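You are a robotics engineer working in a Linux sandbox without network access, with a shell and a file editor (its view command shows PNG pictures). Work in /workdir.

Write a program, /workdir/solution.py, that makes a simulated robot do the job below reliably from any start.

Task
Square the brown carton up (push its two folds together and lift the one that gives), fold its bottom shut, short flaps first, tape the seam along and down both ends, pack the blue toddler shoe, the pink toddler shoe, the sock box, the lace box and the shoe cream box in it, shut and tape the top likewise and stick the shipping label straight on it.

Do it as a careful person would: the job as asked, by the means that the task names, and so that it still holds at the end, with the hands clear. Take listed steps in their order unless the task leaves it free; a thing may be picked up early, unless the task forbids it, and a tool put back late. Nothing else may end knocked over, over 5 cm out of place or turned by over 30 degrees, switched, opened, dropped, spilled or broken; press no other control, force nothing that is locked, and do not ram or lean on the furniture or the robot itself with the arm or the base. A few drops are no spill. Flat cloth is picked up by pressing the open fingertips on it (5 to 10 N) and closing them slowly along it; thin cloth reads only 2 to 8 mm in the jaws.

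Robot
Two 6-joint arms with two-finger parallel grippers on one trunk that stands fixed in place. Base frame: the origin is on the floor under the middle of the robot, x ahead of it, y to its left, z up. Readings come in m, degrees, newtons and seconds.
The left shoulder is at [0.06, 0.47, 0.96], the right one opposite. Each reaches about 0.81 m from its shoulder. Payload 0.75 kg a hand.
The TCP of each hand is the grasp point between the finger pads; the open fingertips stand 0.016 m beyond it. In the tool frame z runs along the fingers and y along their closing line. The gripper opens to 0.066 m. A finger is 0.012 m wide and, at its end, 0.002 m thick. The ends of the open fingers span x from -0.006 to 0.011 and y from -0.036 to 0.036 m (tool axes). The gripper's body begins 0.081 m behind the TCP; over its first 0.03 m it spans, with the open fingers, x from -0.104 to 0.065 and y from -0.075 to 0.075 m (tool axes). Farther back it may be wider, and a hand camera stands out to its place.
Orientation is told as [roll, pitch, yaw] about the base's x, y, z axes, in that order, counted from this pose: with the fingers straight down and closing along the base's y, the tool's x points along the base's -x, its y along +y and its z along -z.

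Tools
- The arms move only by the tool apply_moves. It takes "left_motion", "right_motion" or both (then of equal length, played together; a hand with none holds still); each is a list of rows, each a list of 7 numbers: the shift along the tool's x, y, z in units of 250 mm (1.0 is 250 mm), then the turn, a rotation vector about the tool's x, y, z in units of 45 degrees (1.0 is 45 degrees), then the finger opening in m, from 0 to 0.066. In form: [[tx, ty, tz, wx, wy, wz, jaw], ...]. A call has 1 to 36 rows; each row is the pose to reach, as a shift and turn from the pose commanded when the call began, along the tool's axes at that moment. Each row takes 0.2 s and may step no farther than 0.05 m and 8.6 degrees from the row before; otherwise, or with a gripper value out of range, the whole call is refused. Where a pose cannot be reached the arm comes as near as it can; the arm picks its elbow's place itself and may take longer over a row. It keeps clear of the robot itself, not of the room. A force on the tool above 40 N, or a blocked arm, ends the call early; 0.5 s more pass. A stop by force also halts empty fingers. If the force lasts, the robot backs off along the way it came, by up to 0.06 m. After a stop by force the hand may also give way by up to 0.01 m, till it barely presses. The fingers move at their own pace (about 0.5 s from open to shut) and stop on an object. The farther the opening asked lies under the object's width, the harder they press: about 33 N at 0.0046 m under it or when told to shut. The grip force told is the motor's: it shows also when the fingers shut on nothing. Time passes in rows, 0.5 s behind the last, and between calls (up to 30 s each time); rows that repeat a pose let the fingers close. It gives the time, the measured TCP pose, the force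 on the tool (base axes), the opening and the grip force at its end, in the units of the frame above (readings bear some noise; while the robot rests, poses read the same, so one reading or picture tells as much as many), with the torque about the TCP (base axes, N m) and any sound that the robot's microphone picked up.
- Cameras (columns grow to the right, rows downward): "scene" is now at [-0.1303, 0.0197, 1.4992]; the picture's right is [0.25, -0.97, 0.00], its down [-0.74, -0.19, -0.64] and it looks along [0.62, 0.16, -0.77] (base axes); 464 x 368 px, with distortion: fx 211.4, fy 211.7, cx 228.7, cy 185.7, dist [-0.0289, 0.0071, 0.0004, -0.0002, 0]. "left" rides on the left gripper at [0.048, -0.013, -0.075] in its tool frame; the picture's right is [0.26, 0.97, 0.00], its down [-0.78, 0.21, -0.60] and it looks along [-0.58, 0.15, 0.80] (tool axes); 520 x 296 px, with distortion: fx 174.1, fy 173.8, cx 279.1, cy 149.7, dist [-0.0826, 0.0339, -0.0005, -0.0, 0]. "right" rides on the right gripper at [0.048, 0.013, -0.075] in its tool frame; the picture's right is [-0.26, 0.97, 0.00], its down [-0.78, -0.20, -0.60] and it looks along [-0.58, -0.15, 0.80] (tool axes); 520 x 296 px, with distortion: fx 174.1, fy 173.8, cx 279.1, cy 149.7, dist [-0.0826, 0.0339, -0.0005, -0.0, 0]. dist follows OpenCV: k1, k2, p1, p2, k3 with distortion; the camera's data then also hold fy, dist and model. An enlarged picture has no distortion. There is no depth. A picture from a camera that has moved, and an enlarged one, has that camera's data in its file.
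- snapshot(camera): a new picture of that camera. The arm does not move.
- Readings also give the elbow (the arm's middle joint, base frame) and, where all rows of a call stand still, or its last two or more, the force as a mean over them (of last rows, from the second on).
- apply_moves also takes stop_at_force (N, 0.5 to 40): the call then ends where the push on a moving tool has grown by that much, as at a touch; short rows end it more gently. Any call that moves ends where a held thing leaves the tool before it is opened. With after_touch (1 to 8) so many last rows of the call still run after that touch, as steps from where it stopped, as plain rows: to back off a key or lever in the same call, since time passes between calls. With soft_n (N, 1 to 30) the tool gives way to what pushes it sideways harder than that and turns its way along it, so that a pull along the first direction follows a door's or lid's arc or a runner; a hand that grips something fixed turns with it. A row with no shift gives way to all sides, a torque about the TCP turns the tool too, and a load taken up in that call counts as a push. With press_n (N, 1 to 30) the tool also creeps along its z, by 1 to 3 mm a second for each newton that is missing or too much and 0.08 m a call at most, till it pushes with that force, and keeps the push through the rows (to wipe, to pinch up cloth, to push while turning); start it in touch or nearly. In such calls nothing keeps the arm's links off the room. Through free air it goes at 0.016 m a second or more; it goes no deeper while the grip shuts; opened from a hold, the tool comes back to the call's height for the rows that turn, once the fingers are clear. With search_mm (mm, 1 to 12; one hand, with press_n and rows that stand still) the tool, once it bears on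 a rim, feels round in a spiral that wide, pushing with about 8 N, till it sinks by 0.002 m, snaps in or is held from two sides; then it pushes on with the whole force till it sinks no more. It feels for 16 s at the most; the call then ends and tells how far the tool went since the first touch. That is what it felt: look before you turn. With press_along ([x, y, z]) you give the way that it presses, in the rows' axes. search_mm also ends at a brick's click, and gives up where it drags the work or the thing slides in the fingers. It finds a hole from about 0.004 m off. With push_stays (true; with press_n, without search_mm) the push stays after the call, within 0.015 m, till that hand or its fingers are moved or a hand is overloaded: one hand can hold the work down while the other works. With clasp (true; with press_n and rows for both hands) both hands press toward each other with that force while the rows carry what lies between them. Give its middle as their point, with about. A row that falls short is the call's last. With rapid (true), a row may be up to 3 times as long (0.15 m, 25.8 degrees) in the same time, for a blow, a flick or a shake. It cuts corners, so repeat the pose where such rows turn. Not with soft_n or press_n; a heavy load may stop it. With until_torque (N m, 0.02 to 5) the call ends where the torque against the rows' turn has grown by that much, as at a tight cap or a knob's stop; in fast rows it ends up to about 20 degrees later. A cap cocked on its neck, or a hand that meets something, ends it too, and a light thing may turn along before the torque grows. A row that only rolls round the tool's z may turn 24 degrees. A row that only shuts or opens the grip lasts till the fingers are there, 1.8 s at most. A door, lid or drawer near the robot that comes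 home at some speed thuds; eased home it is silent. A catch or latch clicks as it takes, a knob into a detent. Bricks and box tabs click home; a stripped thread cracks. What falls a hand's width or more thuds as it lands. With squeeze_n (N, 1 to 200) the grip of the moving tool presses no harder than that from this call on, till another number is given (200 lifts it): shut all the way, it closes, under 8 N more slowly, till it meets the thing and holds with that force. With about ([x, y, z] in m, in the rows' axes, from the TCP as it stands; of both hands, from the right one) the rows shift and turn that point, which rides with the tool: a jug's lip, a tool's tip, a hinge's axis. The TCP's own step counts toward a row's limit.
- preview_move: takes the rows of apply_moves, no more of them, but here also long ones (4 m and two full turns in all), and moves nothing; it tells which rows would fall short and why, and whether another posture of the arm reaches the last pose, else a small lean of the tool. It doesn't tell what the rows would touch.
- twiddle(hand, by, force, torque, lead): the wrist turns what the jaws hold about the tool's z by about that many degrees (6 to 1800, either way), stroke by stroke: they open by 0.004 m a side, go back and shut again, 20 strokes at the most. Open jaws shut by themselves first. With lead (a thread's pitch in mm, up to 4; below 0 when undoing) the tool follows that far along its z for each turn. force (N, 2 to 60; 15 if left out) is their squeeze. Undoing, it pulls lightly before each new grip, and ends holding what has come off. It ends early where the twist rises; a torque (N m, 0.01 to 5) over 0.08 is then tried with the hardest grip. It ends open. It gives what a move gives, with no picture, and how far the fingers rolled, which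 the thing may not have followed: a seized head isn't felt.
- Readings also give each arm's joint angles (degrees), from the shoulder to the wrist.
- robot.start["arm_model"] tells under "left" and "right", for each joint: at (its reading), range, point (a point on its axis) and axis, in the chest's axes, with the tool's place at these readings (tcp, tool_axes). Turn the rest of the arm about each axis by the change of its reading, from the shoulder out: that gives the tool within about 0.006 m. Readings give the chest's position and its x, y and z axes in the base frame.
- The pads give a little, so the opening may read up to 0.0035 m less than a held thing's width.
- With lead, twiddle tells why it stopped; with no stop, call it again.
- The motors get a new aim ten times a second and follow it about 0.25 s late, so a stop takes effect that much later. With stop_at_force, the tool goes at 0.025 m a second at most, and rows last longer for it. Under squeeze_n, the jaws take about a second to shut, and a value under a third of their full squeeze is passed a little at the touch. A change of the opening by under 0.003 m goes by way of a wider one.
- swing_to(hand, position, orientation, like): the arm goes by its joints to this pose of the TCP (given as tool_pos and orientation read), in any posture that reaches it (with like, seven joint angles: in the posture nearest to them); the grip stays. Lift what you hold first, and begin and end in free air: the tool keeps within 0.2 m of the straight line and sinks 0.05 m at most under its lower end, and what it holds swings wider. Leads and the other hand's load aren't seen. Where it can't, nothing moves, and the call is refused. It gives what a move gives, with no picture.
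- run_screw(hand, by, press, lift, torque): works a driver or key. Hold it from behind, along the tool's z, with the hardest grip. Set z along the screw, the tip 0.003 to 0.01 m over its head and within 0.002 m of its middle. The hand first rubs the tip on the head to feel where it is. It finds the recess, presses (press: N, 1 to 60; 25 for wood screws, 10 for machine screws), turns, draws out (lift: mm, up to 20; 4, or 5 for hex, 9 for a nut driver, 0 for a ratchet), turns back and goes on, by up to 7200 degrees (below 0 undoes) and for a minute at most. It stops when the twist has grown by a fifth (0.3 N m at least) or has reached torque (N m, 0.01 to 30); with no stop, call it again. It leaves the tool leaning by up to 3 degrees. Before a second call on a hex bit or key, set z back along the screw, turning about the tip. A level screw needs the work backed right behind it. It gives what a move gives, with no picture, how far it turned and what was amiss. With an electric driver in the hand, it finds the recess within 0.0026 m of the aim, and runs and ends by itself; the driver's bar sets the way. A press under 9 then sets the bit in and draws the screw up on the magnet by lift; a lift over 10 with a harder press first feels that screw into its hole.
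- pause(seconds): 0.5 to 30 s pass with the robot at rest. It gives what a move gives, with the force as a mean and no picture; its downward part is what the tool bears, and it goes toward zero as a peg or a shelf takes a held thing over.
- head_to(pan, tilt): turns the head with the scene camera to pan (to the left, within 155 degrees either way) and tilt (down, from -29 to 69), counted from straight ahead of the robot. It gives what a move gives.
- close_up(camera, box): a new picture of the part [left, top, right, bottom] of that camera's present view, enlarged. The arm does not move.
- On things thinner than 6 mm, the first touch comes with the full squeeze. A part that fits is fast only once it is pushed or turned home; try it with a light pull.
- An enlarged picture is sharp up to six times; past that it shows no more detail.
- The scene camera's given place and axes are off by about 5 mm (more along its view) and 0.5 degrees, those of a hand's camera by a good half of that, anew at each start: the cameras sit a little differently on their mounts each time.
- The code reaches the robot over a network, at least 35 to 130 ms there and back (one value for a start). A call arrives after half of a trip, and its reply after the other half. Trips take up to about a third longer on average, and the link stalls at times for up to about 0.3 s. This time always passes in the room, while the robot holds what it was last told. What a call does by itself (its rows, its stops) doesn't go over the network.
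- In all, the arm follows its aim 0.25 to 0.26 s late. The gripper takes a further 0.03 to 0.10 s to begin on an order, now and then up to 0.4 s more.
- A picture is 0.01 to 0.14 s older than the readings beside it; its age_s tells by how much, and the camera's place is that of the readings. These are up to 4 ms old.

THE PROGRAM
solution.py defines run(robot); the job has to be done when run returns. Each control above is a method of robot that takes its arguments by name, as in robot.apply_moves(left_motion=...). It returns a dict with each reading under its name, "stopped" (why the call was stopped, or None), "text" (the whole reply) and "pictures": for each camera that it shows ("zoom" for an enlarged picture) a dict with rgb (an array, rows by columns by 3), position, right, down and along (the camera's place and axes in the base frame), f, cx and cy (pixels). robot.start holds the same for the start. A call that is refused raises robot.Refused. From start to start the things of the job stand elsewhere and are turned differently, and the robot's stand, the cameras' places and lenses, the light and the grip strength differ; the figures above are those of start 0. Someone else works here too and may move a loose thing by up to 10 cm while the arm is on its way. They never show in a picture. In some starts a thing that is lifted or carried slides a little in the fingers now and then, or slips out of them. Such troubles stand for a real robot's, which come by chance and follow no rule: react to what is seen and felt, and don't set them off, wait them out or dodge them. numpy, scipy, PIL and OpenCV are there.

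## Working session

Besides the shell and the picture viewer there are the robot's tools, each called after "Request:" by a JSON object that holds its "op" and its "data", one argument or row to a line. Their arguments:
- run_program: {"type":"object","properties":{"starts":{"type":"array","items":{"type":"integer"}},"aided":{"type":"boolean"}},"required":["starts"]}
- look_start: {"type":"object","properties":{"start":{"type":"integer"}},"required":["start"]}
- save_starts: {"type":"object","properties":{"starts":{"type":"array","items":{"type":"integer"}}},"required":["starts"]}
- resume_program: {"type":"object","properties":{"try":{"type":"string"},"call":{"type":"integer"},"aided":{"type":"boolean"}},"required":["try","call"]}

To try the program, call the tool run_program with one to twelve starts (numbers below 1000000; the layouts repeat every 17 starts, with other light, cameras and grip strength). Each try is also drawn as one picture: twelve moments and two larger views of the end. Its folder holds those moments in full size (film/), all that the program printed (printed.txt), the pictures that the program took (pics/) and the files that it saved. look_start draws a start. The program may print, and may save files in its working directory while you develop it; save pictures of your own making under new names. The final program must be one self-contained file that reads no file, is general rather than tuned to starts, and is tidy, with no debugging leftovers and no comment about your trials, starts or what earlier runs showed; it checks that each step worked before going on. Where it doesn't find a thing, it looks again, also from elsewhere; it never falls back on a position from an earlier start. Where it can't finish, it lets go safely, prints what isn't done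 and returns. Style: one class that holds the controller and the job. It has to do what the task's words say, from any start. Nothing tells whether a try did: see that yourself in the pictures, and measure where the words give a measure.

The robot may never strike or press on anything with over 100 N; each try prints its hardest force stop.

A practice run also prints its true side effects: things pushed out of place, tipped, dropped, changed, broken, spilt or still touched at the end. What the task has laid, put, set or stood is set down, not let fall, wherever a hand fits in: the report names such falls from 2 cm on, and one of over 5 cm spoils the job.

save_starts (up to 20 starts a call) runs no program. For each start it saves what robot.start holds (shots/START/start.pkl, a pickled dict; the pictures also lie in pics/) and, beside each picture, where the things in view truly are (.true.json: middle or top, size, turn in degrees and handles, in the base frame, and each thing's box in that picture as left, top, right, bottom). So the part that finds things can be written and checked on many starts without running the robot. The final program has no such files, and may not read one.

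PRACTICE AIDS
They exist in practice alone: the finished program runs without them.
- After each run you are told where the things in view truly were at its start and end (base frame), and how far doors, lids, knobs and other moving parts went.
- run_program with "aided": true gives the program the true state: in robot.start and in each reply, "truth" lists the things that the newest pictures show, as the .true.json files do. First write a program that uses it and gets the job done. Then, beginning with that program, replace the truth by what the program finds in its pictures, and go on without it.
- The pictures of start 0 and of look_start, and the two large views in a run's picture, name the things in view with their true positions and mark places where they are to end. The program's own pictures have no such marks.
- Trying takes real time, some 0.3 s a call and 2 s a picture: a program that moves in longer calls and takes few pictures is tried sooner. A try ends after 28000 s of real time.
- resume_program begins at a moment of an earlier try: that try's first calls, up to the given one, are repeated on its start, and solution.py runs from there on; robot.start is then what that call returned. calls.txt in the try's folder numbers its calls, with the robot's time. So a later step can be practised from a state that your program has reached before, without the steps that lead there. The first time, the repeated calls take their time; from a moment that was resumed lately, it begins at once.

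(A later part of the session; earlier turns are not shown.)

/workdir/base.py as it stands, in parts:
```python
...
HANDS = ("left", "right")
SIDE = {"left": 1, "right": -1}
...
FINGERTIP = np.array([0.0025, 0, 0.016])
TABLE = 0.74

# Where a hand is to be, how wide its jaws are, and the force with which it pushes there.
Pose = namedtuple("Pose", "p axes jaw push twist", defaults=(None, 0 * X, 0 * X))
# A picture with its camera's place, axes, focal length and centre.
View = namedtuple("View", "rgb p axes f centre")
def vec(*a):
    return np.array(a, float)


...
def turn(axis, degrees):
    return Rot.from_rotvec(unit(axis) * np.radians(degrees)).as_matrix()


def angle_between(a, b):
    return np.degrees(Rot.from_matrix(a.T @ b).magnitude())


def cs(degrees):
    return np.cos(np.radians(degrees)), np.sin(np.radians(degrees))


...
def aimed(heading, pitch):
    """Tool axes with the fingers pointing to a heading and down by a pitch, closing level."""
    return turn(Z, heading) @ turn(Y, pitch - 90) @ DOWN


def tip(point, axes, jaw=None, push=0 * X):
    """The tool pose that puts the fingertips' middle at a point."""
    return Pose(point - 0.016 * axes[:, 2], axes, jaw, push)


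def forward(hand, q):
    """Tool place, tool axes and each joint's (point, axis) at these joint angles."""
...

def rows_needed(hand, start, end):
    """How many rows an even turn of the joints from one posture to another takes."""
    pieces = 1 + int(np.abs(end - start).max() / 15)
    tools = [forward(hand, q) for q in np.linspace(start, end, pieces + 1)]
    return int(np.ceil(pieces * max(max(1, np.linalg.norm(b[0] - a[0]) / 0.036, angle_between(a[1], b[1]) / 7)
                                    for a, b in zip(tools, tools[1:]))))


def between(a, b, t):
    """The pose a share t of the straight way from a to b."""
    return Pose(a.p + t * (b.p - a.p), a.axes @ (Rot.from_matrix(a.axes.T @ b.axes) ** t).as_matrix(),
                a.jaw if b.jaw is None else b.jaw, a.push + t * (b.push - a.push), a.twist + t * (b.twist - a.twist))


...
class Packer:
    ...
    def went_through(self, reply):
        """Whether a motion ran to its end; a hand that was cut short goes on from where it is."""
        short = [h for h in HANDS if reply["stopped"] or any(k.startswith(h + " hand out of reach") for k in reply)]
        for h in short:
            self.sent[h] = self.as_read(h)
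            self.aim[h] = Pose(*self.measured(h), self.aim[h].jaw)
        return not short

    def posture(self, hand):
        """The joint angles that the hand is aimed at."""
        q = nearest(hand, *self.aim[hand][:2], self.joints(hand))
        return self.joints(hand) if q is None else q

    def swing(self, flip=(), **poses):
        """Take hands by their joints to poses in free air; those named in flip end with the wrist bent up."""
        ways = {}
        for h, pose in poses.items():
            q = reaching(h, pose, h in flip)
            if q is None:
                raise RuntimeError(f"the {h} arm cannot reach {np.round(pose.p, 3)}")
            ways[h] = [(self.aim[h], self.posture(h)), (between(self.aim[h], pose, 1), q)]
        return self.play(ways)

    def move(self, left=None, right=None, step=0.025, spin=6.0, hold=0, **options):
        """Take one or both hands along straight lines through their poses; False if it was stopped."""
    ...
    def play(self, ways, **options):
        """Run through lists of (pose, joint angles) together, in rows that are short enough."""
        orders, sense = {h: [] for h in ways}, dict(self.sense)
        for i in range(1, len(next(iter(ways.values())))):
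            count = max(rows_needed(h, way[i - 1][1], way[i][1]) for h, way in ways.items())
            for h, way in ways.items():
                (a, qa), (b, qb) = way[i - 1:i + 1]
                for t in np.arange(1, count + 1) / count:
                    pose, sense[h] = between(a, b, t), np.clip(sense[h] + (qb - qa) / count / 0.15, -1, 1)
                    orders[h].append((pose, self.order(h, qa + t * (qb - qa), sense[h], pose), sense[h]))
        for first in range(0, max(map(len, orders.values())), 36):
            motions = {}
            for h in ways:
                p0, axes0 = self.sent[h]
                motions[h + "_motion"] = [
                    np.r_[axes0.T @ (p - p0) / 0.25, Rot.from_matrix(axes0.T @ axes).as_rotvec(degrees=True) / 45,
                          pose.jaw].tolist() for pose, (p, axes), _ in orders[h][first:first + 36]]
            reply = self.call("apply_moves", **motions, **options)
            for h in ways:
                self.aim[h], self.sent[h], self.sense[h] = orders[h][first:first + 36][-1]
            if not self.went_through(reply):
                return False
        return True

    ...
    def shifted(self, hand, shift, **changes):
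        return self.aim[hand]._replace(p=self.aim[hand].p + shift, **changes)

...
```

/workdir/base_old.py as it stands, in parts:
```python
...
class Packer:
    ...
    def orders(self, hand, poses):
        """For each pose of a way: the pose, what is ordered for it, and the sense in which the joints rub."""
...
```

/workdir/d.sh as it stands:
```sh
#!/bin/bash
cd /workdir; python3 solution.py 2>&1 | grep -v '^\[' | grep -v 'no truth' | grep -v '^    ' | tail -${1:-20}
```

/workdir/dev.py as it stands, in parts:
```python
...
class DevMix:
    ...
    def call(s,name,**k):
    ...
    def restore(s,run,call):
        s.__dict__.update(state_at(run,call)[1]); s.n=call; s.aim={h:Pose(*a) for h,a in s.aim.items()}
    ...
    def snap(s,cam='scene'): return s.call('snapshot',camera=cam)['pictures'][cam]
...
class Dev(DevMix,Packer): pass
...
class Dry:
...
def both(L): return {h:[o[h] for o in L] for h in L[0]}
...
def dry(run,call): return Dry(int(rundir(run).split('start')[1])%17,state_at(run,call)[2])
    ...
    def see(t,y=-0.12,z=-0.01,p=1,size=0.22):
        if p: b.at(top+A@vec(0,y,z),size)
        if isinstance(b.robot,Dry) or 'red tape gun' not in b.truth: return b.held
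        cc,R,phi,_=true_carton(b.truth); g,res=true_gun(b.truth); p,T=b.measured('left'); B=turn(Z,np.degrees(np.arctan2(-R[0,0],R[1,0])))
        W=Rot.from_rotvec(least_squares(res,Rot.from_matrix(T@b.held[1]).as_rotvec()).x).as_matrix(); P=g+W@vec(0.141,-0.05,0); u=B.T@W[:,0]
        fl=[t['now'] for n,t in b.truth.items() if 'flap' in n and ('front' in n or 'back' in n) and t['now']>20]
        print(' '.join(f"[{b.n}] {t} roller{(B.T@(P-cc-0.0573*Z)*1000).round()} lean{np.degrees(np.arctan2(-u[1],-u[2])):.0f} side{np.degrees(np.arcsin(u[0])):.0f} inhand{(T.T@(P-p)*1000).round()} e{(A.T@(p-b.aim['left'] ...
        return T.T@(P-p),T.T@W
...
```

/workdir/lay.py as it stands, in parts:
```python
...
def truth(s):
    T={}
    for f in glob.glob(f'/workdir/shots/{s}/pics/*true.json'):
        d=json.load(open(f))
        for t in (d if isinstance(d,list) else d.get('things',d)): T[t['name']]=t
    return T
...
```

View /workdir/pics/a.png

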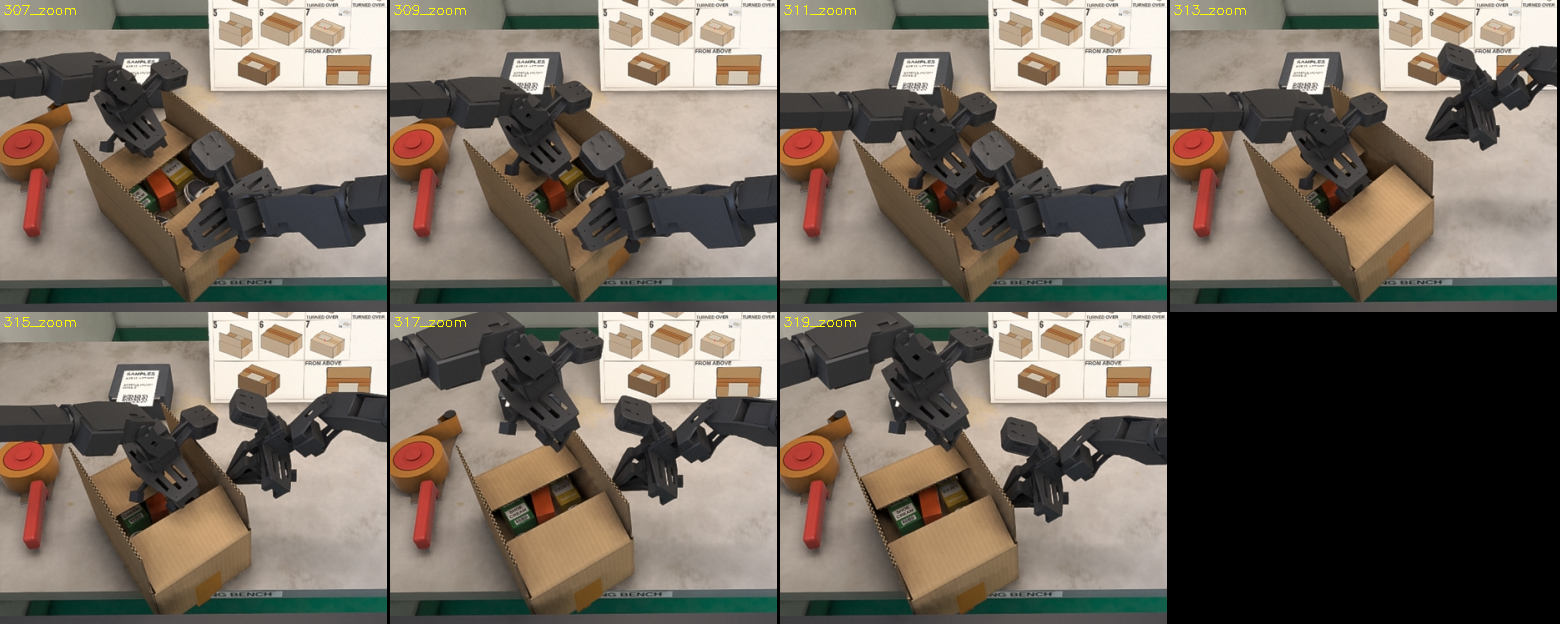

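```bash
cd /workdir && cp solution.py exp58.py && cat > solution.py <<'E'
import sys
sys.path.insert(0,'/workdir')
from dev import *
AT=58,254
def run(robot):
    b=Dev(robot); b.restore(*AT); D=isinstance(robot,Dry)
    c,A=(vec(0.368,0.124,0.797),turn(Z,-45)); H=c+0.052*Z
    L=A@aimed(0,80); R=A@aimed(90,45)
    def short(a,r,F=0):
        return {h:tip(H+A@vec(-0.005*(g>0),g*(0.127-r*cs(a)[1]+0.004*cs(a)[0]),r*cs(a)[0]+0.004*cs(a)[1]),(R,L)[g>0],0,-F*A@vec(0,g*cs(a)[0],cs(a)[1])) for h,g in SIDE.items()}
    def say(t):
        if not D: print(b.n,t,b.reading['time_s'],[b.truth.get(f'brown carton {w} top flap',{}).get('now') for w in ('left','right')])
    b.snap()
    for hold in (0,1,3):
        b.move(**both([short(*x) for x in ((60,0.05,3),(100,0.05,5))]),step=0.008); say('down')
        for k in range(hold): b.call('pause',seconds=30)
        say('held')
        b.move(**both([short(60,0.05),short(20,0.06)]),step=0.008); b.snap()
        for t in (0.5,2,5,20): b.call('pause',seconds=t); say('rel')
    b.move(**both([short(*x) for x in ((60,0.05,3),(100,0.045,5),(130,0.04,7))]),step=0.008); say('down')
    b.move(**both([short(60,0.05),short(20,0.06)]),step=0.008); b.snap()
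    for t in (0.5,2,20): b.call('pause',seconds=t); say('rel')
if __name__=='__main__': run(dry(*AT))
E
./d.sh
```

```text
(no output)
```

Request:
{"op": "resume_program", "data": {
  "try": "058_start14",
  "call": 254,
  "aided": true
}}

```text
start 14: the program ran to its end; ended at 706 s after 32 calls; force stops 0; side effects: pk carton left top is still touched; pk carton right top is still touched; picture: runs/059_start14/film.png
truly, at the start (base frame, m): blue toddler shoe middle [0.444, -0.457, 0.781], turned 1.0 degrees; brown carton inside top [0.405, 0.13, 0.828], turned -90.0 degrees; pink toddler shoe middle [0.594, -0.331, 0.781], turned -108.0 degrees; sock box middle [0.459, -0.301, 0.756], turned 68.0 degrees; lace box middle [0.327, -0.352, 0.752], turned -81.0 degrees; shoe cream box middle [0.485, -0.392, 0.757], turned -89.0 degrees; shipping label middle [0.685, 0.235, 0.815], turned -90.0 degrees; brown carton back bottom flap middle [0.356, -0.04, 0.752], turned to 0.0 degrees (shut 90.0, open 0.0); brown carton front bottom flap middle [0.356, 0.13, 0.742], turned to 0.0 degrees (shut 90.0, open 0.0); brown carton right wall middle [0.455, -0.08, 0.745], turned to 2.0 degrees (shut 90.0, open 0.0); brown carton right bottom flap middle [0.36, -0.08, 0.745], turned to -0.0 degrees (shut 90.0, open 0.0); brown carton left bottom flap middle [0.36, 0.17, 0.749], turned to 0.0 degrees (shut 90.0, open 0.0); brown carton back wall middle [0.455, -0.04, 0.752], turned to 178.0 degrees (shut 90.0, open 0.0); brown carton left wall middle [0.455, 0.17, 0.749], turned to 2.0 degrees (shut 90.0, open 0.0); brown carton back top flap middle [0.554, -0.04, 0.752], turned to 0.0 degrees (shut 90.0, open 0.0); brown carton front top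 flap middle [0.554, 0.13, 0.742], turned to 0.0 degrees (shut 90.0, open 0.0)
truly, at the end (base frame, m): brown carton middle [0.421, 0.047, 0.797], turned -137.0 degrees; sock box middle [0.417, 0.148, 0.771], turned -135.0 degrees; lace box middle [0.46, 0.125, 0.759], turned 134.0 degrees; shoe cream box middle [0.388, 0.186, 0.764], turned -44.0 degrees; shipping label middle [0.685, 0.235, 0.815], turned -90.0 degrees; brown carton left top flap middle [0.46, 0.203, 0.891], turned to -14.7 degrees (shut 90.0, open 0.0); brown carton right top flap middle [0.288, 0.042, 0.881], turned to 42.7 degrees (shut 90.0, open 0.0); brown carton front top flap middle [0.422, 0.046, 0.896], turned to -1.5 degrees (shut 90.0, open 0.0); brown carton back top flap middle [0.297, 0.17, 0.896], turned to -1.4 degrees (shut 90.0, open 0.0); brown carton left wall middle [0.452, 0.195, 0.797], turned to 87.8 degrees (shut 90.0, open 0.0); brown carton right wall middle [0.267, 0.022, 0.797], turned to 87.8 degrees (shut 90.0, open 0.0); brown carton back wall middle [0.298, 0.17, 0.797], turned to 92.2 degrees (shut 90.0, open 0.0); red tape gun middle [0.479, 0.416, 0.769], turned 10.0 degrees; label feeder middle [0.711, 0.235, 0.777], turned -90.0 degrees
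truly, parts that move: brown carton back bottom flap turns from 90 (shut) to 0 (open) degrees: 0 at the start, 0 to 90 on the way, 90 at the end; brown carton front bottom flap turns from 90 (shut) to 0 (open) degrees: 0 at the start, 0 to 90 on the way, 90 at the end; brown carton right wall turns from 90 (shut) to 0 (open) degrees: 2 at the start, 2 to 87.8 on the way, 87.8 at the end; brown carton right bottom flap turns from 90 (shut) to 0 (open) degrees: -0 at the start, -0 to 89.7 on the way, 89.7 at the end; brown carton left bottom flap turns from 90 (shut) to 0 (open) degrees: 0 at the start, 0 to 89.7 on the way, 89.7 at the end; brown carton back wall turns from 90 (shut) to 0 (open) degrees: 178 at the start, 92.2 to 178 on the way, 92.2 at the end; brown carton left wall turns from 90 (shut) to 0 (open) degrees: 2 at the start, 2 to 87.8 on the way, 87.8 at the end; brown carton back top flap turns from 90 (shut) to 0 (open) degrees: 0 at the start, -2 to 0 on the way, -1.4 at the end
!! 256 left hand out of rea row 7 (row 7: the arm would meet the other arm; short by 0.004 m and 0.0 degrees)
256 down 448.3 [69.7, 101.0]
256 held 448.3 [69.7, 101.0]
259 rel 453.3 [-7.8, 50.1]
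260 rel 455.9 [-7.8, 49.9]
261 rel 461.5 [-7.7, 49.6]
262 rel 482.1 [-7.5, 48.8]
263 down 484.7 [3.2, 97.5]
264 held 515.3 [4.7, 97.2]
267 rel 519.1 [-12.5, 48.8]
268 rel 521.7 [-12.8, 48.6]
269 rel 527.3 [-12.7, 48.2]
270 rel 547.9 [-12.3, 47.3]
271 down 550.6 [-0.6, 96.3]
274 held 642.4 [-0.2, 96.2]
277 rel 646.2 [-13.3, 45.5]
278 rel 648.8 [-13.3, 45.3]
279 rel 654.4 [-13.3, 44.9]
280 rel 675.0 [-13.2, 44.0]
281 down 678.2 [-26.5, 98.1]
284 rel 682.5 [-14.9, 43.9]
285 rel 685.1 [-14.9, 43.7]
286 rel 705.7 [-14.7, 42.7]
```

```bash
cd /workdir && python3 - <<'E'
s=open('/workdir/base.py').read()
s=s.replace('''            reply = self.call("apply_moves", **motions, **options)
            for h in ways:
                self.aim[h], self.sent[h], self.sense[h] = orders[h][first:first + 36][-1]
            if not self.went_through(reply):
''','''                self.aim[h], self.sent[h], self.sense[h] = orders[h][first:first + 36][-1]
            if not self.went_through(self.call("apply_moves", **motions, **options)):
''')
open('/workdir/base.py','w').write(s)
s=open('/workdir/exp58.py').read()
a=s.index("    L=A@aimed(0,80)"); b=s.index("if __name__")
s=s[:a]+'''    L=A@aimed(0,80); R=A@aimed(100,40)
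    w=lambda y,z,j=0.066,F=0:tip(H+A@vec(-0.008,y,z),L,j,-F*Z)
    arc=lambda a,r:(0.127-r*cs(a)[1]+0.004*cs(a)[0],r*cs(a)[0]+0.004*cs(a)[1])
    ra=lambda a,r,F=0:tip(H+A@vec(0.01,-arc(a,r)[0],arc(a,r)[1]),R,0,F*A@vec(0,cs(a)[0],-cs(a)[1]))
    la=lambda a,r,F=0:w(arc(a,r)[0]+0.036,arc(a,r)[1],F=F)
    b.swing(left=w(0.19,0.11),right=tip(H+A@vec(0.01,-0.15,0.11),R,0))
    b.move(left=la(-20,0.07),right=ra(-20,0.07))
    b.move(left=[la(0,0.06),la(30,0.06,1),la(60,0.06,3),w(0.055,0.002,F=3)],right=[ra(0,0.06),ra(30,0.06,2),ra(60,0.055,3),ra(95,0.045,5)],step=0.008); b.see('down')
    b.move(left=[w(0.03,-0.02,F=3),w(0.02,-0.038,F=4)],step=0.006); b.see('deep')
    b.move(left=[w(-0.004,-0.038,F=5)],step=0.005); b.see('wedge')
    lg=lambda a,r,F=0,up=0:tip(H+A@vec(0.087-r*cs(a)[1]+0.005*cs(a)[0],-0.02,0.0035+r*cs(a)[0]+0.006*cs(a)[1]+up),A@aimed(140,40),0,F*A@vec(-cs(a)[0],0,-cs(a)[1]))
    b.move(right=[tip(H+A@vec(0.01,-0.15,0.06),R),tip(H+A@vec(0.11,-0.16,0.07),A@aimed(120,40)),lg(-25,0.07)]); b.see('round')
    b.move(right=[lg(a,0.068,F) for a,F in ((0,0),(25,2),(48,3))],step=0.008); b.see('half')
    b.move(left=[w(0,-0.03,0.04),w(0,0.12,0.04)],step=0.012); b.see('out')
    b.move(right=[lg(70,0.065,4),lg(90,0.06,6)],step=0.008); b.see('shut')
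'''+s[b:]
open('/workdir/solution.py','w').write(s)
E
./d.sh
```

```text
(no output)
```

Request:
{"op": "resume_program", "data": {
  "try": "057_start14",
  "call": 243,
  "aided": true
}}

```text
start 14: the program ran to its end; ended at 465 s after 24 calls; force stops 0; side effects: pk carton front top is still touched; picture: runs/060_start14/film.png
truly, at the start (base frame, m): blue toddler shoe middle [0.444, -0.457, 0.781], turned 1.0 degrees; brown carton inside top [0.405, 0.13, 0.828], turned -90.0 degrees; pink toddler shoe middle [0.594, -0.331, 0.781], turned -108.0 degrees; sock box middle [0.459, -0.301, 0.756], turned 68.0 degrees; lace box middle [0.327, -0.352, 0.752], turned -81.0 degrees; shoe cream box middle [0.485, -0.392, 0.757], turned -89.0 degrees; shipping label middle [0.685, 0.235, 0.815], turned -90.0 degrees; brown carton back bottom flap middle [0.356, -0.04, 0.752], turned to 0.0 degrees (shut 90.0, open 0.0); brown carton front bottom flap middle [0.356, 0.13, 0.742], turned to 0.0 degrees (shut 90.0, open 0.0); brown carton right wall middle [0.455, -0.08, 0.745], turned to 2.0 degrees (shut 90.0, open 0.0); brown carton right bottom flap middle [0.36, -0.08, 0.745], turned to -0.0 degrees (shut 90.0, open 0.0); brown carton left bottom flap middle [0.36, 0.17, 0.749], turned to 0.0 degrees (shut 90.0, open 0.0); brown carton back wall middle [0.455, -0.04, 0.752], turned to 178.0 degrees (shut 90.0, open 0.0); brown carton left wall middle [0.455, 0.17, 0.749], turned to 2.0 degrees (shut 90.0, open 0.0); brown carton back top flap middle [0.554, -0.04, 0.752], turned to 0.0 degrees (shut 90.0, open 0.0); brown carton front top flap middle [0.554, 0.13, 0.742], turned to 0.0 degrees (shut 90.0, open 0.0)
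truly, at the end (base frame, m): brown carton middle [0.386, 0.086, 0.798], turned -145.0 degrees; blue toddler shoe middle [0.329, 0.089, 0.788], turned 26.0 degrees; pink toddler shoe middle [0.272, 0.164, 0.788], turned 35.0 degrees; sock box middle [0.397, 0.187, 0.771], turned -153.0 degrees; lace box middle [0.436, 0.158, 0.759], turned 125.0 degrees; shoe cream box middle [0.374, 0.228, 0.764], turned -52.0 degrees; shipping label middle [0.685, 0.235, 0.815], turned -90.0 degrees; brown carton front top flap middle [0.385, 0.087, 0.896], turned to 2.3 degrees (shut 90.0, open 0.0); brown carton left top flap middle [0.404, 0.202, 0.853], turned to 85.5 degrees (shut 90.0, open 0.0); brown carton back top flap middle [0.283, 0.225, 0.896], turned to -0.1 degrees (shut 90.0, open 0.0); brown carton right top flap middle [0.26, 0.106, 0.87], turned to 60.5 degrees (shut 90.0, open 0.0); brown carton left wall middle [0.439, 0.228, 0.797], turned to 87.8 degrees (shut 90.0, open 0.0); brown carton back wall middle [0.283, 0.225, 0.797], turned to 92.2 degrees (shut 90.0, open 0.0); brown carton front bottom flap middle [0.362, 0.121, 0.742], turned to 90.0 degrees (shut 90.0, open 0.0); brown carton right wall middle [0.23, 0.084, 0.797], turned to 87.8 degrees (shut 90.0, open 0.0); brown carton left bottom flap middle [0.404, 0.202, 0.745], turned to 89.7 degrees (shut 90.0, open 0.0)
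truly, parts that move: brown carton back bottom flap turns from 90 (shut) to 0 (open) degrees: 0 at the start, 0 to 90 on the way, 90 at the end; brown carton front bottom flap turns from 90 (shut) to 0 (open) degrees: 0 at the start, 0 to 90 on the way, 90 at the end; brown carton right wall turns from 90 (shut) to 0 (open) degrees: 2 at the start, 2 to 87.8 on the way, 87.8 at the end; brown carton right bottom flap turns from 90 (shut) to 0 (open) degrees: -0 at the start, -0 to 89.7 on the way, 89.7 at the end; brown carton left bottom flap turns from 90 (shut) to 0 (open) degrees: 0 at the start, 0 to 89.7 on the way, 89.7 at the end; brown carton back wall turns from 90 (shut) to 0 (open) degrees: 178 at the start, 92.2 to 178 on the way, 92.2 at the end; brown carton left wall turns from 90 (shut) to 0 (open) degrees: 2 at the start, 2 to 87.8 on the way, 87.8 at the end; brown carton back top flap turns from 90 (shut) to 0 (open) degrees: 0 at the start, -0.1 to 0 on the way, -0.1 at the end
[243] l[0.318 0.399 1.238] e[ 0 -1 0] F[0 0 0] w0.0 r[ 0.378 -0.25 1.005] e[1 0 0] F[4 3 1] w0.0554
[243]  c[0.364 0.018 0.797] yaw-33 ax[-0. -0.  1.] bw=92 fbf=90 lbf=90 rbf=90 rtf=-2 rw=88
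[249] l[0.468 0.214 0.968] e[ 4 -1 5] F[ 0 -1 -3] w0.0401 r[0.271 0.028 0.959] e[-5 2 -4] F[ 0 1 -2] w0.0399
[249] moved c[0.368 0.123 0.797] yaw-45 ax[0. 0. 1.] bw=92 ltf=-1 lw=88 rbf=90 rtf=-1 rw=88
[254] l[0.409 0.172 0.873] e[9 2 6] F[1 0 3] w0.0657 r[0.31 0.05 0.856] e[-1 1 -3] F[1 0 4] w0.0
[254] down c[0.362 0.119 0.797] yaw-44 ax[-0.  0.  1.] lbf=90 ltf=87 lw=88 rbf=90 rtf=104 rw=88
[256] l[0.381 0.144 0.835] e[ 6 -1 8] F[1 0 5] w0.0659 r[0.31 0.049 0.855] e[ 0 0 -5] F[1 1 3] w0.0
[256] deep c[0.361 0.117 0.797] yaw-44 ax[-0. -0.  1.] bbf=90 bw=92 fbf=90 lbf=90 ltf=123 lw=88 rtf=105 rw=88
[258] l[0.362 0.127 0.83 ] e[ 4 -1 3] F[-2 3 2] w0.0659 r[0.31 0.049 0.855] e[ 0 0 -5] F[0 2 5] w0.0
[258] wedge c[0.361 0.117 0.797] yaw-44 ax[-0. -0.  1.] bbf=90 bw=92 fbf=90 lbf=90 ltf=117 rtf=105 rw=88
[260] l[0.362 0.127 0.83 ] e[ 4 -1 3] F[-3 3 2] w0.0657 r[0.437 0.01 0.922] e[-4 -1 -2] F[-5 -3 0] w0.0
[260] round c[0.361 0.117 0.797] yaw-44 ax[-0. -0.  1.] bbf=90 bw=92 fbf=90 lbf=90 ltf=117 rtf=85
[262] l[0.36 0.127 0.829] e[ 2 -1 2] F[-1 3 2] w0.0659 r[0.392 0.062 0.91 ] e[ 8 -7 -3] F[ 0 -6 3] w0.0
[262] half c[0.342 0.138 0.797] yaw-55 ax[-0. -0.  1.] bbf=90 bw=92 fbf=90 ftf=5 lbf=90 ltf=117 lw=88 rtf=61
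[264] l[0.356 0.141 0.946] e[ -4 10 -39] F[ 1 -2 -24] w0.0399 r[0.384 0.076 0.939] e[ 1 7 26] F[ 0 -3 17] w0.0
[264] out c[0.334 0.154 0.797] yaw-56 ax[-0.  0.  1.] bw=92 fbf=90 ftf=1 ltf=86 lw=88 rtf=60 rw=88
[266] l[0.357 0.144 0.947] e[ -4 13 -38] F[ 2 -3 -33] w0.0399 r[0.394 0.086 0.939] e[20 8 70] F[ 2 -2 35] w0.0
[266] shut c[0.334 0.156 0.797] yaw-55 ax[0. 0. 1.] bw=92 fbf=90 ftf=2 ltf=86 lw=88 rtf=60 rw=88
```

```bash
cd /workdir && cat > solution.py <<'E'
import sys
sys.path.insert(0,'/workdir')
from dev import *
AT=60,249
def run(robot):
    b=Dev(robot); b.restore(*AT); D=isinstance(robot,Dry)
    c,A=(vec(0.368,0.124,0.797),turn(Z,-45)); H=c+0.052*Z
    def on(out,half,a,r,side,F):
        "point on the outside of a flap, and push"
        n=out*cs(a)[0]+Z*cs(a)[1]; t=Z*cs(a)[0]-out*cs(a)[1]
        return H+A@(out*half+t*r+0.003*n+side), -F*A@n
    def la(a,r,F=0,roll=25,up=0,back=0):
        P,f=on(Y,0.127,a,r,vec(0.048,0,up),F); T=A@aimed(-78,33)@turn(Z,roll)
        return Pose(P-T@vec(0.004,0.036,0.016+back),T,0.066,f)
    def ra(a,r,F=0,up=0):
        P,f=on(-Y,0.127,a,r,vec(0.02,0,up),F); T=A@aimed(100,40); return Pose(P-T@vec(0.008,0,0.016),T,0,f)
    def lg(h,a,r,F=0,up=0,y=-0.03):
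        P,f=on(-SIDE[h]*X,0.087,a,r,vec(0,y,0.0035+up),F); T=A@aimed(140 if h=='right' else -10,42); return Pose(P-T@vec(0.008,0,0.016),T,0,f)
    print((A.T@la(0,0).axes[:,1]))
    b.swing(left=la(-20,0.06,up=0.07),right=ra(-20,0.06,up=0.07))
    b.move(left=la(-20,0.055),right=ra(-20,0.055)); b.see('pre')
    S=((0,0.055,0),(30,0.055,2),(60,0.05,3),(93,0.042,5))
    b.move(left=[la(*s) for s in S],right=[ra(*s) for s in S],step=0.008); b.see('down')
    b.move(left=[la(93,0.042,5,r) for r in (45,65,85,105)]); b.see('roll')
    b.move(right=[ra(0,0.05)._replace(p=ra(0,0.05).p-0.025*A[:,1]),tip(H+A@vec(0.11,-0.16,0.07),A@aimed(120,40)),lg('right',0,0.07)]); b.see('round')
    b.move(right=[lg('right',a,0.068,F) for a,F in ((25,0),(48,3))],step=0.008); b.see('half')
    b.move(left=la(90,0.042,0,100,back=0.09),step=0.012); b.see('out')
    b.move(right=[lg('right',70,0.065,4),lg('right',90,0.06,9)],step=0.008); b.see('shut')
    b.swing(left=lg('left',-20,0.07,up=0.06,y=0.03))
    b.move(left=[lg('left',a,0.065,F,y=0.03) for a,F in ((-20,0),(0,0),(25,3),(50,4),(70,5),(90,7))],step=0.008); b.see('both')
if __name__=='__main__': run(dry(*AT))
E
Q=1 python3 solution.py 2>&1 | grep -v '^\[2' | grep -v 'no truth' | tail -30
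```

```text
[ 0.934 -0.037  0.354]
  q l [  12   40   61   48   97 -138]
  q r [ 69   5 110 -34  17  41]
  q l [  12   46   67   47   90 -146]
  q r [ 69  14 115 -81   9  90]
  q l [  18   45   80   50   79 -152]
  q r [ 65  29 103 -97   6 104]
Traceback (most recent call last):
  File "/workdir/solution.py", line 31, in <module>
    if __name__=='__main__': run(dry(*AT))
                             ~~~^^^^^^^^^^
  File "/workdir/solution.py", line 24, in run
    b.move(left=[la(93,0.042,5,r) for r in (45,65,85,105)]); b.see('roll')
    ~~~~~~^^^^^^^^^^^^^^^^^^^^^^^^^^^^^^^^^^^^^^^^^^^^^^^^^
  File "/workdir/base.py", line 232, in move
    raise RuntimeError(f"the {h} arm cannot follow its way at {np.round(pose.p, 3)} {q}")
RuntimeError: the left arm cannot follow its way at [0.452 0.187 0.84 ] [  16.389   46.693   78.669   54.046   83.126 -173.081]
```

```bash
cd /workdir && python3 - <<'E'
s=open('/workdir/solution.py').read()
s=s.replace("vec(0.048,0,up),F); T=A@aimed(-78,33)@turn(Z,roll)","vec(-0.048,0,up),F); T=A@aimed(-92,33)@turn(Z,-roll)").replace("vec(0.004,0.036,0.016+back)","vec(0.004,-0.036,0.016+back)")
s=s.replace("T=A@aimed(100,40); return","T=A@aimed(112,42); return")
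a=s.index("    def lg("); b=s.index("    b.swing(left=la")
s=s[:a]+'''    def lg(h,a,r,F=0,up=0):
        P,f=on(SIDE[h]*X,0.087,a,r,vec(0,SIDE[h]*0.045,0.0035+up),F); T=A@aimed(112 if h=='right' else -90,42); return Pose(P-T@vec(0.008,0,0.016),T,0,f)
'''+s[b:]
s=s.replace("[ra(0,0.05)._replace(p=ra(0,0.05).p-0.025*A[:,1]),tip(H+A@vec(0.11,-0.16,0.07),A@aimed(120,40)),lg('right',0,0.07)]","[ra(90,0.04,up=0.11),lg('right',25,0.068,up=0.045)]")
s=s.replace("((25,0),(48,3))","((35,0),(50,3))").replace(",y=0.03","")
open('/workdir/solution.py','w').write(s)
E
Q=1 python3 solution.py 2>&1 | grep -v '^\[2' | grep -v 'no truth' | tail -30
```

```text
  q l [ 12  45  52  44 110 -94]
  q r [ 64   5 109   9  16 -12]
  q l [  12   50   59   41  103 -102]
  q r [ 64  14 114  39   3 -42]
  q l [  18   49   73   42   90 -107]
  q r [ 61  29 102  66   4 -71]
  q l [ 14  45  82  39  87 -33]
  q r [69 30 74 -2 26  3]
  q r [65 33 84  3 15 -4]
  q l [  8  49  64  37 102 -33]
  q r [ 65  37  87  10   9 -12]
Traceback (most recent call last):
  File "/workdir/solution.py", line 30, in <module>
    if __name__=='__main__': run(dry(*AT))
                             ~~~^^^^^^^^^^
  File "/workdir/solution.py", line 28, in run
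    b.swing(left=lg('left',-20,0.07,up=0.06))
    ~~~~~~~^^^^^^^^^^^^^^^^^^^^^^^^^^^^^^^^^^
  File "/workdir/base.py", line 215, in swing
    raise RuntimeError(f"the {h} arm cannot reach {np.round(pose.p, 3)}")
RuntimeError: the left arm cannot reach [0.485 0.08  0.994]
```

```bash
cd /workdir && python3 - <<'E'
s=open('/workdir/solution.py').read()
a=s.index("    def lg("); b=s.index("    b.swing(left=la")
s=s[:a]+'''    def lg(h,a,r,F=0,up=0,g=-1):
        P,f=on(g*X,0.087,a,r,vec(0,SIDE[h]*0.045,0.0035+up),F); T=A@aimed((112 if g<0 else 140) if h=='right' else -40,42); return Pose(P-T@vec(0.008,0,0.016),T,0,f)
'''+s[b:]
a=s.index("    b.swing(left=lg("); b=s.index("if __name__")
s=s[:a]+'''    b.swing(left=lg('left',90,0.06,up=0.06)); b.move(left=[lg('left',90,0.06),lg('left',90,0.06,10)],step=0.012)
    b.move(right=[lg('right',90,0.06,up=0.11),lg('right',-20,0.07,up=0.05,g=1),lg('right',-20,0.07,g=1)]); b.see('over')
    b.move(right=[lg('right',a,0.065,F,g=1) for a,F in ((0,0),(25,3),(50,4),(70,5),(90,7))],step=0.008); b.see('both')
'''+s[b:]
open('/workdir/solution.py','w').write(s)
E
./d.sh
```

```text
(no output)
```

Request:
{"op": "resume_program", "data": {
  "try": "060_start14",
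  "call": 249,
  "aided": true
}}

```text
start 14: the program crashed; ended at 463 s after 20 calls; force stops 2, the hardest at 47 N; side effects: pk carton back top is still touched; pk carton right top is still touched; pk carton is still touched; picture: runs/061_start14/film.png
truly, at the start (base frame, m): blue toddler shoe middle [0.444, -0.457, 0.781], turned 1.0 degrees; brown carton inside top [0.405, 0.13, 0.828], turned -90.0 degrees; pink toddler shoe middle [0.594, -0.331, 0.781], turned -108.0 degrees; sock box middle [0.459, -0.301, 0.756], turned 68.0 degrees; lace box middle [0.327, -0.352, 0.752], turned -81.0 degrees; shoe cream box middle [0.485, -0.392, 0.757], turned -89.0 degrees; shipping label middle [0.685, 0.235, 0.815], turned -90.0 degrees; brown carton back bottom flap middle [0.356, -0.04, 0.752], turned to 0.0 degrees (shut 90.0, open 0.0); brown carton front bottom flap middle [0.356, 0.13, 0.742], turned to 0.0 degrees (shut 90.0, open 0.0); brown carton right wall middle [0.455, -0.08, 0.745], turned to 2.0 degrees (shut 90.0, open 0.0); brown carton right bottom flap middle [0.36, -0.08, 0.745], turned to -0.0 degrees (shut 90.0, open 0.0); brown carton left bottom flap middle [0.36, 0.17, 0.749], turned to 0.0 degrees (shut 90.0, open 0.0); brown carton back wall middle [0.455, -0.04, 0.752], turned to 178.0 degrees (shut 90.0, open 0.0); brown carton left wall middle [0.455, 0.17, 0.749], turned to 2.0 degrees (shut 90.0, open 0.0); brown carton back top flap middle [0.554, -0.04, 0.752], turned to 0.0 degrees (shut 90.0, open 0.0); brown carton front top flap middle [0.554, 0.13, 0.742], turned to 0.0 degrees (shut 90.0, open 0.0)
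truly, at the end (base frame, m): brown carton middle [0.334, 0.24, 0.953], turned -51.0 degrees; blue toddler shoe middle [0.29, 0.215, 0.819], turned 115.0 degrees; brown carton inside top [0.348, 0.289, 0.867], turned -51.0 degrees; pink toddler shoe middle [0.324, 0.24, 0.798], turned 128.0 degrees; sock box middle [0.277, 0.335, 0.868], turned -139.0 degrees; lace box middle [0.293, 0.34, 0.903], turned 144.0 degrees; shoe cream box middle [0.273, 0.347, 0.833], turned -36.0 degrees; shipping label middle [0.685, 0.235, 0.815], turned -90.0 degrees; brown carton right top flap middle [0.319, 0.097, 0.836], turned to -5.2 degrees (shut 90.0, open 0.0); brown carton right bottom flap middle [0.401, 0.227, 0.837], turned to 89.7 degrees (shut 90.0, open 0.0); brown carton right wall middle [0.388, 0.161, 0.828], turned to 87.7 degrees (shut 90.0, open 0.0); brown carton front bottom flap middle [0.365, 0.285, 0.907], turned to 89.9 degrees (shut 90.0, open 0.0); brown carton back top flap middle [0.221, 0.203, 0.808], turned to 17.7 degrees (shut 90.0, open 0.0); brown carton front top flap middle [0.292, 0.186, 0.997], turned to -69.0 degrees (shut 90.0, open 0.0); brown carton back bottom flap middle [0.345, 0.297, 0.823], turned to 89.8 degrees (shut 90.0, open 0.0); brown carton back wall middle [0.291, 0.269, 0.787], turned to 92.3 degrees (shut 90.0, open 0.0)
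truly, parts that move: brown carton back bottom flap turns from 90 (shut) to 0 (open) degrees: 0 at the start, 0 to 90 on the way, 89.8 at the end; brown carton front bottom flap turns from 90 (shut) to 0 (open) degrees: 0 at the start, 0 to 90 on the way, 89.9 at the end; brown carton right wall turns from 90 (shut) to 0 (open) degrees: 2 at the start, 2 to 87.8 on the way, 87.7 at the end; brown carton right bottom flap turns from 90 (shut) to 0 (open) degrees: -0 at the start, -0 to 89.7 on the way, 89.7 at the end; brown carton left bottom flap turns from 90 (shut) to 0 (open) degrees: 0 at the start, 0 to 89.7 on the way, 89.7 at the end; brown carton back wall turns from 90 (shut) to 0 (open) degrees: 178 at the start, 92.2 to 178 on the way, 92.3 at the end; brown carton left wall turns from 90 (shut) to 0 (open) degrees: 2 at the start, 2 to 87.8 on the way, 87.7 at the end; brown carton back top flap turns from 90 (shut) to 0 (open) degrees: 0 at the start, -0.1 to 18.5 on the way, 17.7 at the end
 0.044 0.919] e[0 0 0] F[ 0 -2 2] w0.0071
[257] roll c[0.355 0.215 0.842] yaw28 ax[-0.63 -0.34  0.7 ] bbf=90 btf=1 fbf=90 ftf=-70 lbf=90 rbf=90 rtf=-26 rw=88
[259] l[0.473 0.257 0.87 ] e[ 3 7 -2] F[-1 4 0] w0.0657 r[0.346 0.105 0.993] e[ 56 -24 15] F[ 4 -15 2] w0.0036
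[259] round c[0.336 0.247 0.874] yaw42 ax[-0.67 -0.33  0.67] bbf=90 btf=2 bw=92 fbf=90 lbf=90 rbf=90 rtf=-17 rw=88
[261] l[0.476 0.26 0.869] e[ 6 11 -3] F[ 1 3 -3] w0.0651 r[0.358 0.094 0.934] e[ 50 -18 18] F[ 6 -5 5] w0.0036
[261] half c[0.335 0.256 0.869] yaw46 ax[-0.6  -0.61  0.52] bbf=90 btf=2 fbf=90 ftf=-70 rbf=90 rtf=-8 rw=88
[263] l[0.475 0.291 0.886] e[ 3 -3 7] F[-6 1 0] w0.0659 r[0.357 0.092 0.925] e[ 50 -21 10] F[ 6 -4 1] w0.0042
[263] out c[0.337 0.254 0.864] yaw46 ax[-0.59 -0.61  0.53] bbf=90 btf=2 fbf=90 lbf=90 rbf=90 rtf=-8 rw=88
[265] l[0.476 0.291 0.887] e[ 4 -3 7] F[-5 0 1] w0.0659 r[0.361 0.087 0.883] e[ 46 -19 11] F[ 5 -5 9] w0.0053
[265] shut c[0.337 0.253 0.864] yaw49 ax[-0.57 -0.74  0.36] bbf=90 btf=2 fbf=90 ftf=-70 rbf=90 rtf=-3 rw=88
STOP 267 stopped in row 7 (left hand): the force on the tool passed its limit at 47 N (the readings
Traceback (most recent call last):
  File "solution.py", line 29, in run
    b.move(right=[lg('right',90,0.06,up=0.11),lg('right',-20,0.07,up=0.05,g=1),lg('right',-20,0.07,g=1)]); b.see('over')
    ~~~~~~^^^^^^^^^^^^^^^^^^^^^^^^^^^^^^^^^^^^^^^^^^^^^^^^^^^^^^^^^^^^^^^^^^^^^^^^^^^^^^^^^^^^^^^^^^^^^^^
  File "/workdir/base.py", line 234, in move
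    return self.play({h: way + way[-1:] * hold for h, way in ways.items()}, **options)
           ~~~~~~~~~^^^^^^^^^^^^^^^^^^^^^^^^^^^^^^^^^^^^^^^^^^^^^^^^^^^^^^^^^^^^^^^^^^
  File "/workdir/base.py", line 254, in play
    if not self.went_through(self.call("apply_moves", **motions, **options)):
                             ~~~~~~~~~^^^^^^^^^^^^^^^^^^^^^^^^^^^^^^^^^^^^^
  File "/workdir/dev.py", line 13, in call
    r=super().call(name,**k); s.n+=1
  File "/workdir/base.py", line 171, in call
    reply = getattr(self.robot, name)(**arguments)
Refused: row 1 steps farther than a row can; nothing moved
```

```bash
cd /workdir && python3 mont.py - 5 312 'g:pics/*zoom.png'
```

```text
/workdir/runs/061_start14 7 (500, 1560, 3)
```

View /workdir/pics/a.png

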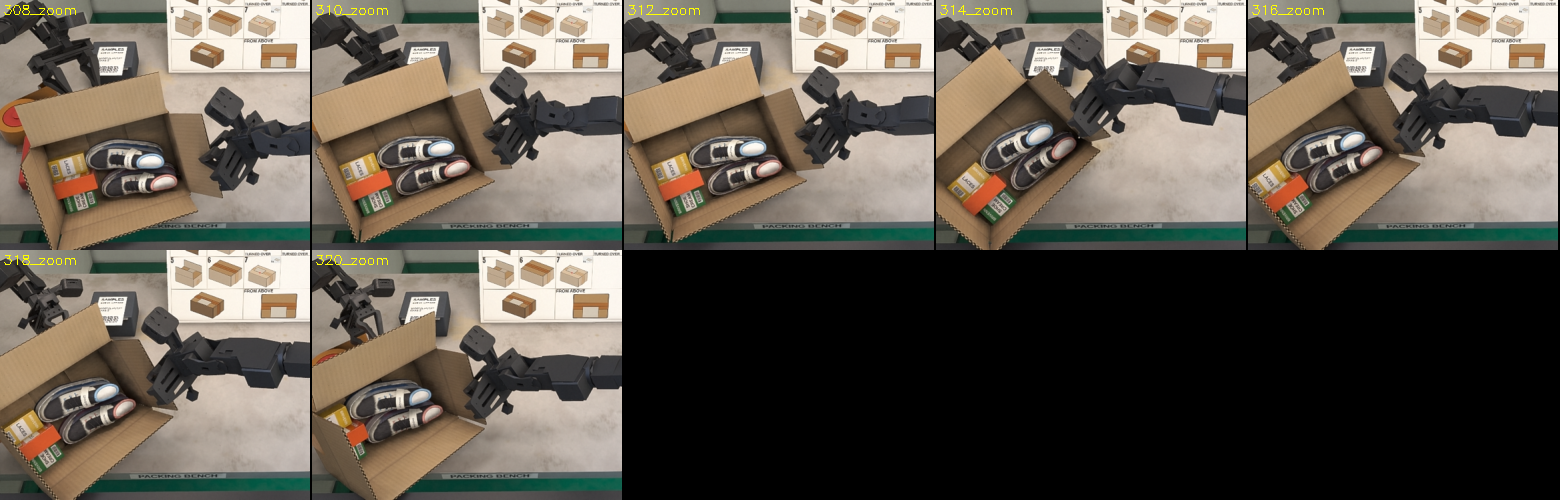

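```bash
cd /workdir && python3 - <<'E'
s=open('/workdir/base.py').read()
s=s.replace('''            ways[h] = [(self.aim[h], self.posture(h)), (between(self.aim[h], pose, 1), q)]
''','''            ways[h] = [(between(self.aim[h], pose, t), s) for t, s in zip(np.linspace(0, 1, 9), arched(h, self.posture(h), q))]
''')
s=s.replace('''def rows_needed(''','''def lowest(hand, q):
    p, axes, _ = forward(hand, q)
    return p[2] + (HAND @ axes[2]).min()


def arched(hand, start, end):
    """Nine postures from start to end, with the shoulder raised where the hand would sag."""
    way = np.linspace(start, end, 9)
    for q, height in zip(way[1:-1], np.linspace(lowest(hand, start), lowest(hand, end), 9)[1:]):
        while lowest(hand, q) < height and q[1] > -90:
            q[1] -= 1
    return way


def rows_needed(''')
s=s.replace("angle_between(a[1], b[1]) / 7)","angle_between(a[1], b[1]) / 6.1)").replace("/ 0.036","/ 0.032")
s=s.replace('''TABLE = 0.74
''','''TABLE = 0.74
# Corners of the hand in tool axes: fingertips, rail, hand camera and the housing opposite.
HAND = np.array([[x, s * y, z] for s in (1, -1) for x, y, z in (
    (2, 36, 16), (30, 75, -72), (-30, 75, -72), (60, 30, -64), (-105, 22, -90))]) / 1000
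''')
open('/workdir/base.py','w').write(s)
s=open('/workdir/solution.py').read()
s=s.replace("    b.swing(left=la(-20,0.06,up=0.07)","    b.move(**{h:b.shifted(h,0.025*Z) for h in HANDS})\n    b.swing(left=la(-20,0.06,up=0.07)")
open('/workdir/solution.py','w').write(s)
E
./d.sh
```

```text
(no output)
```

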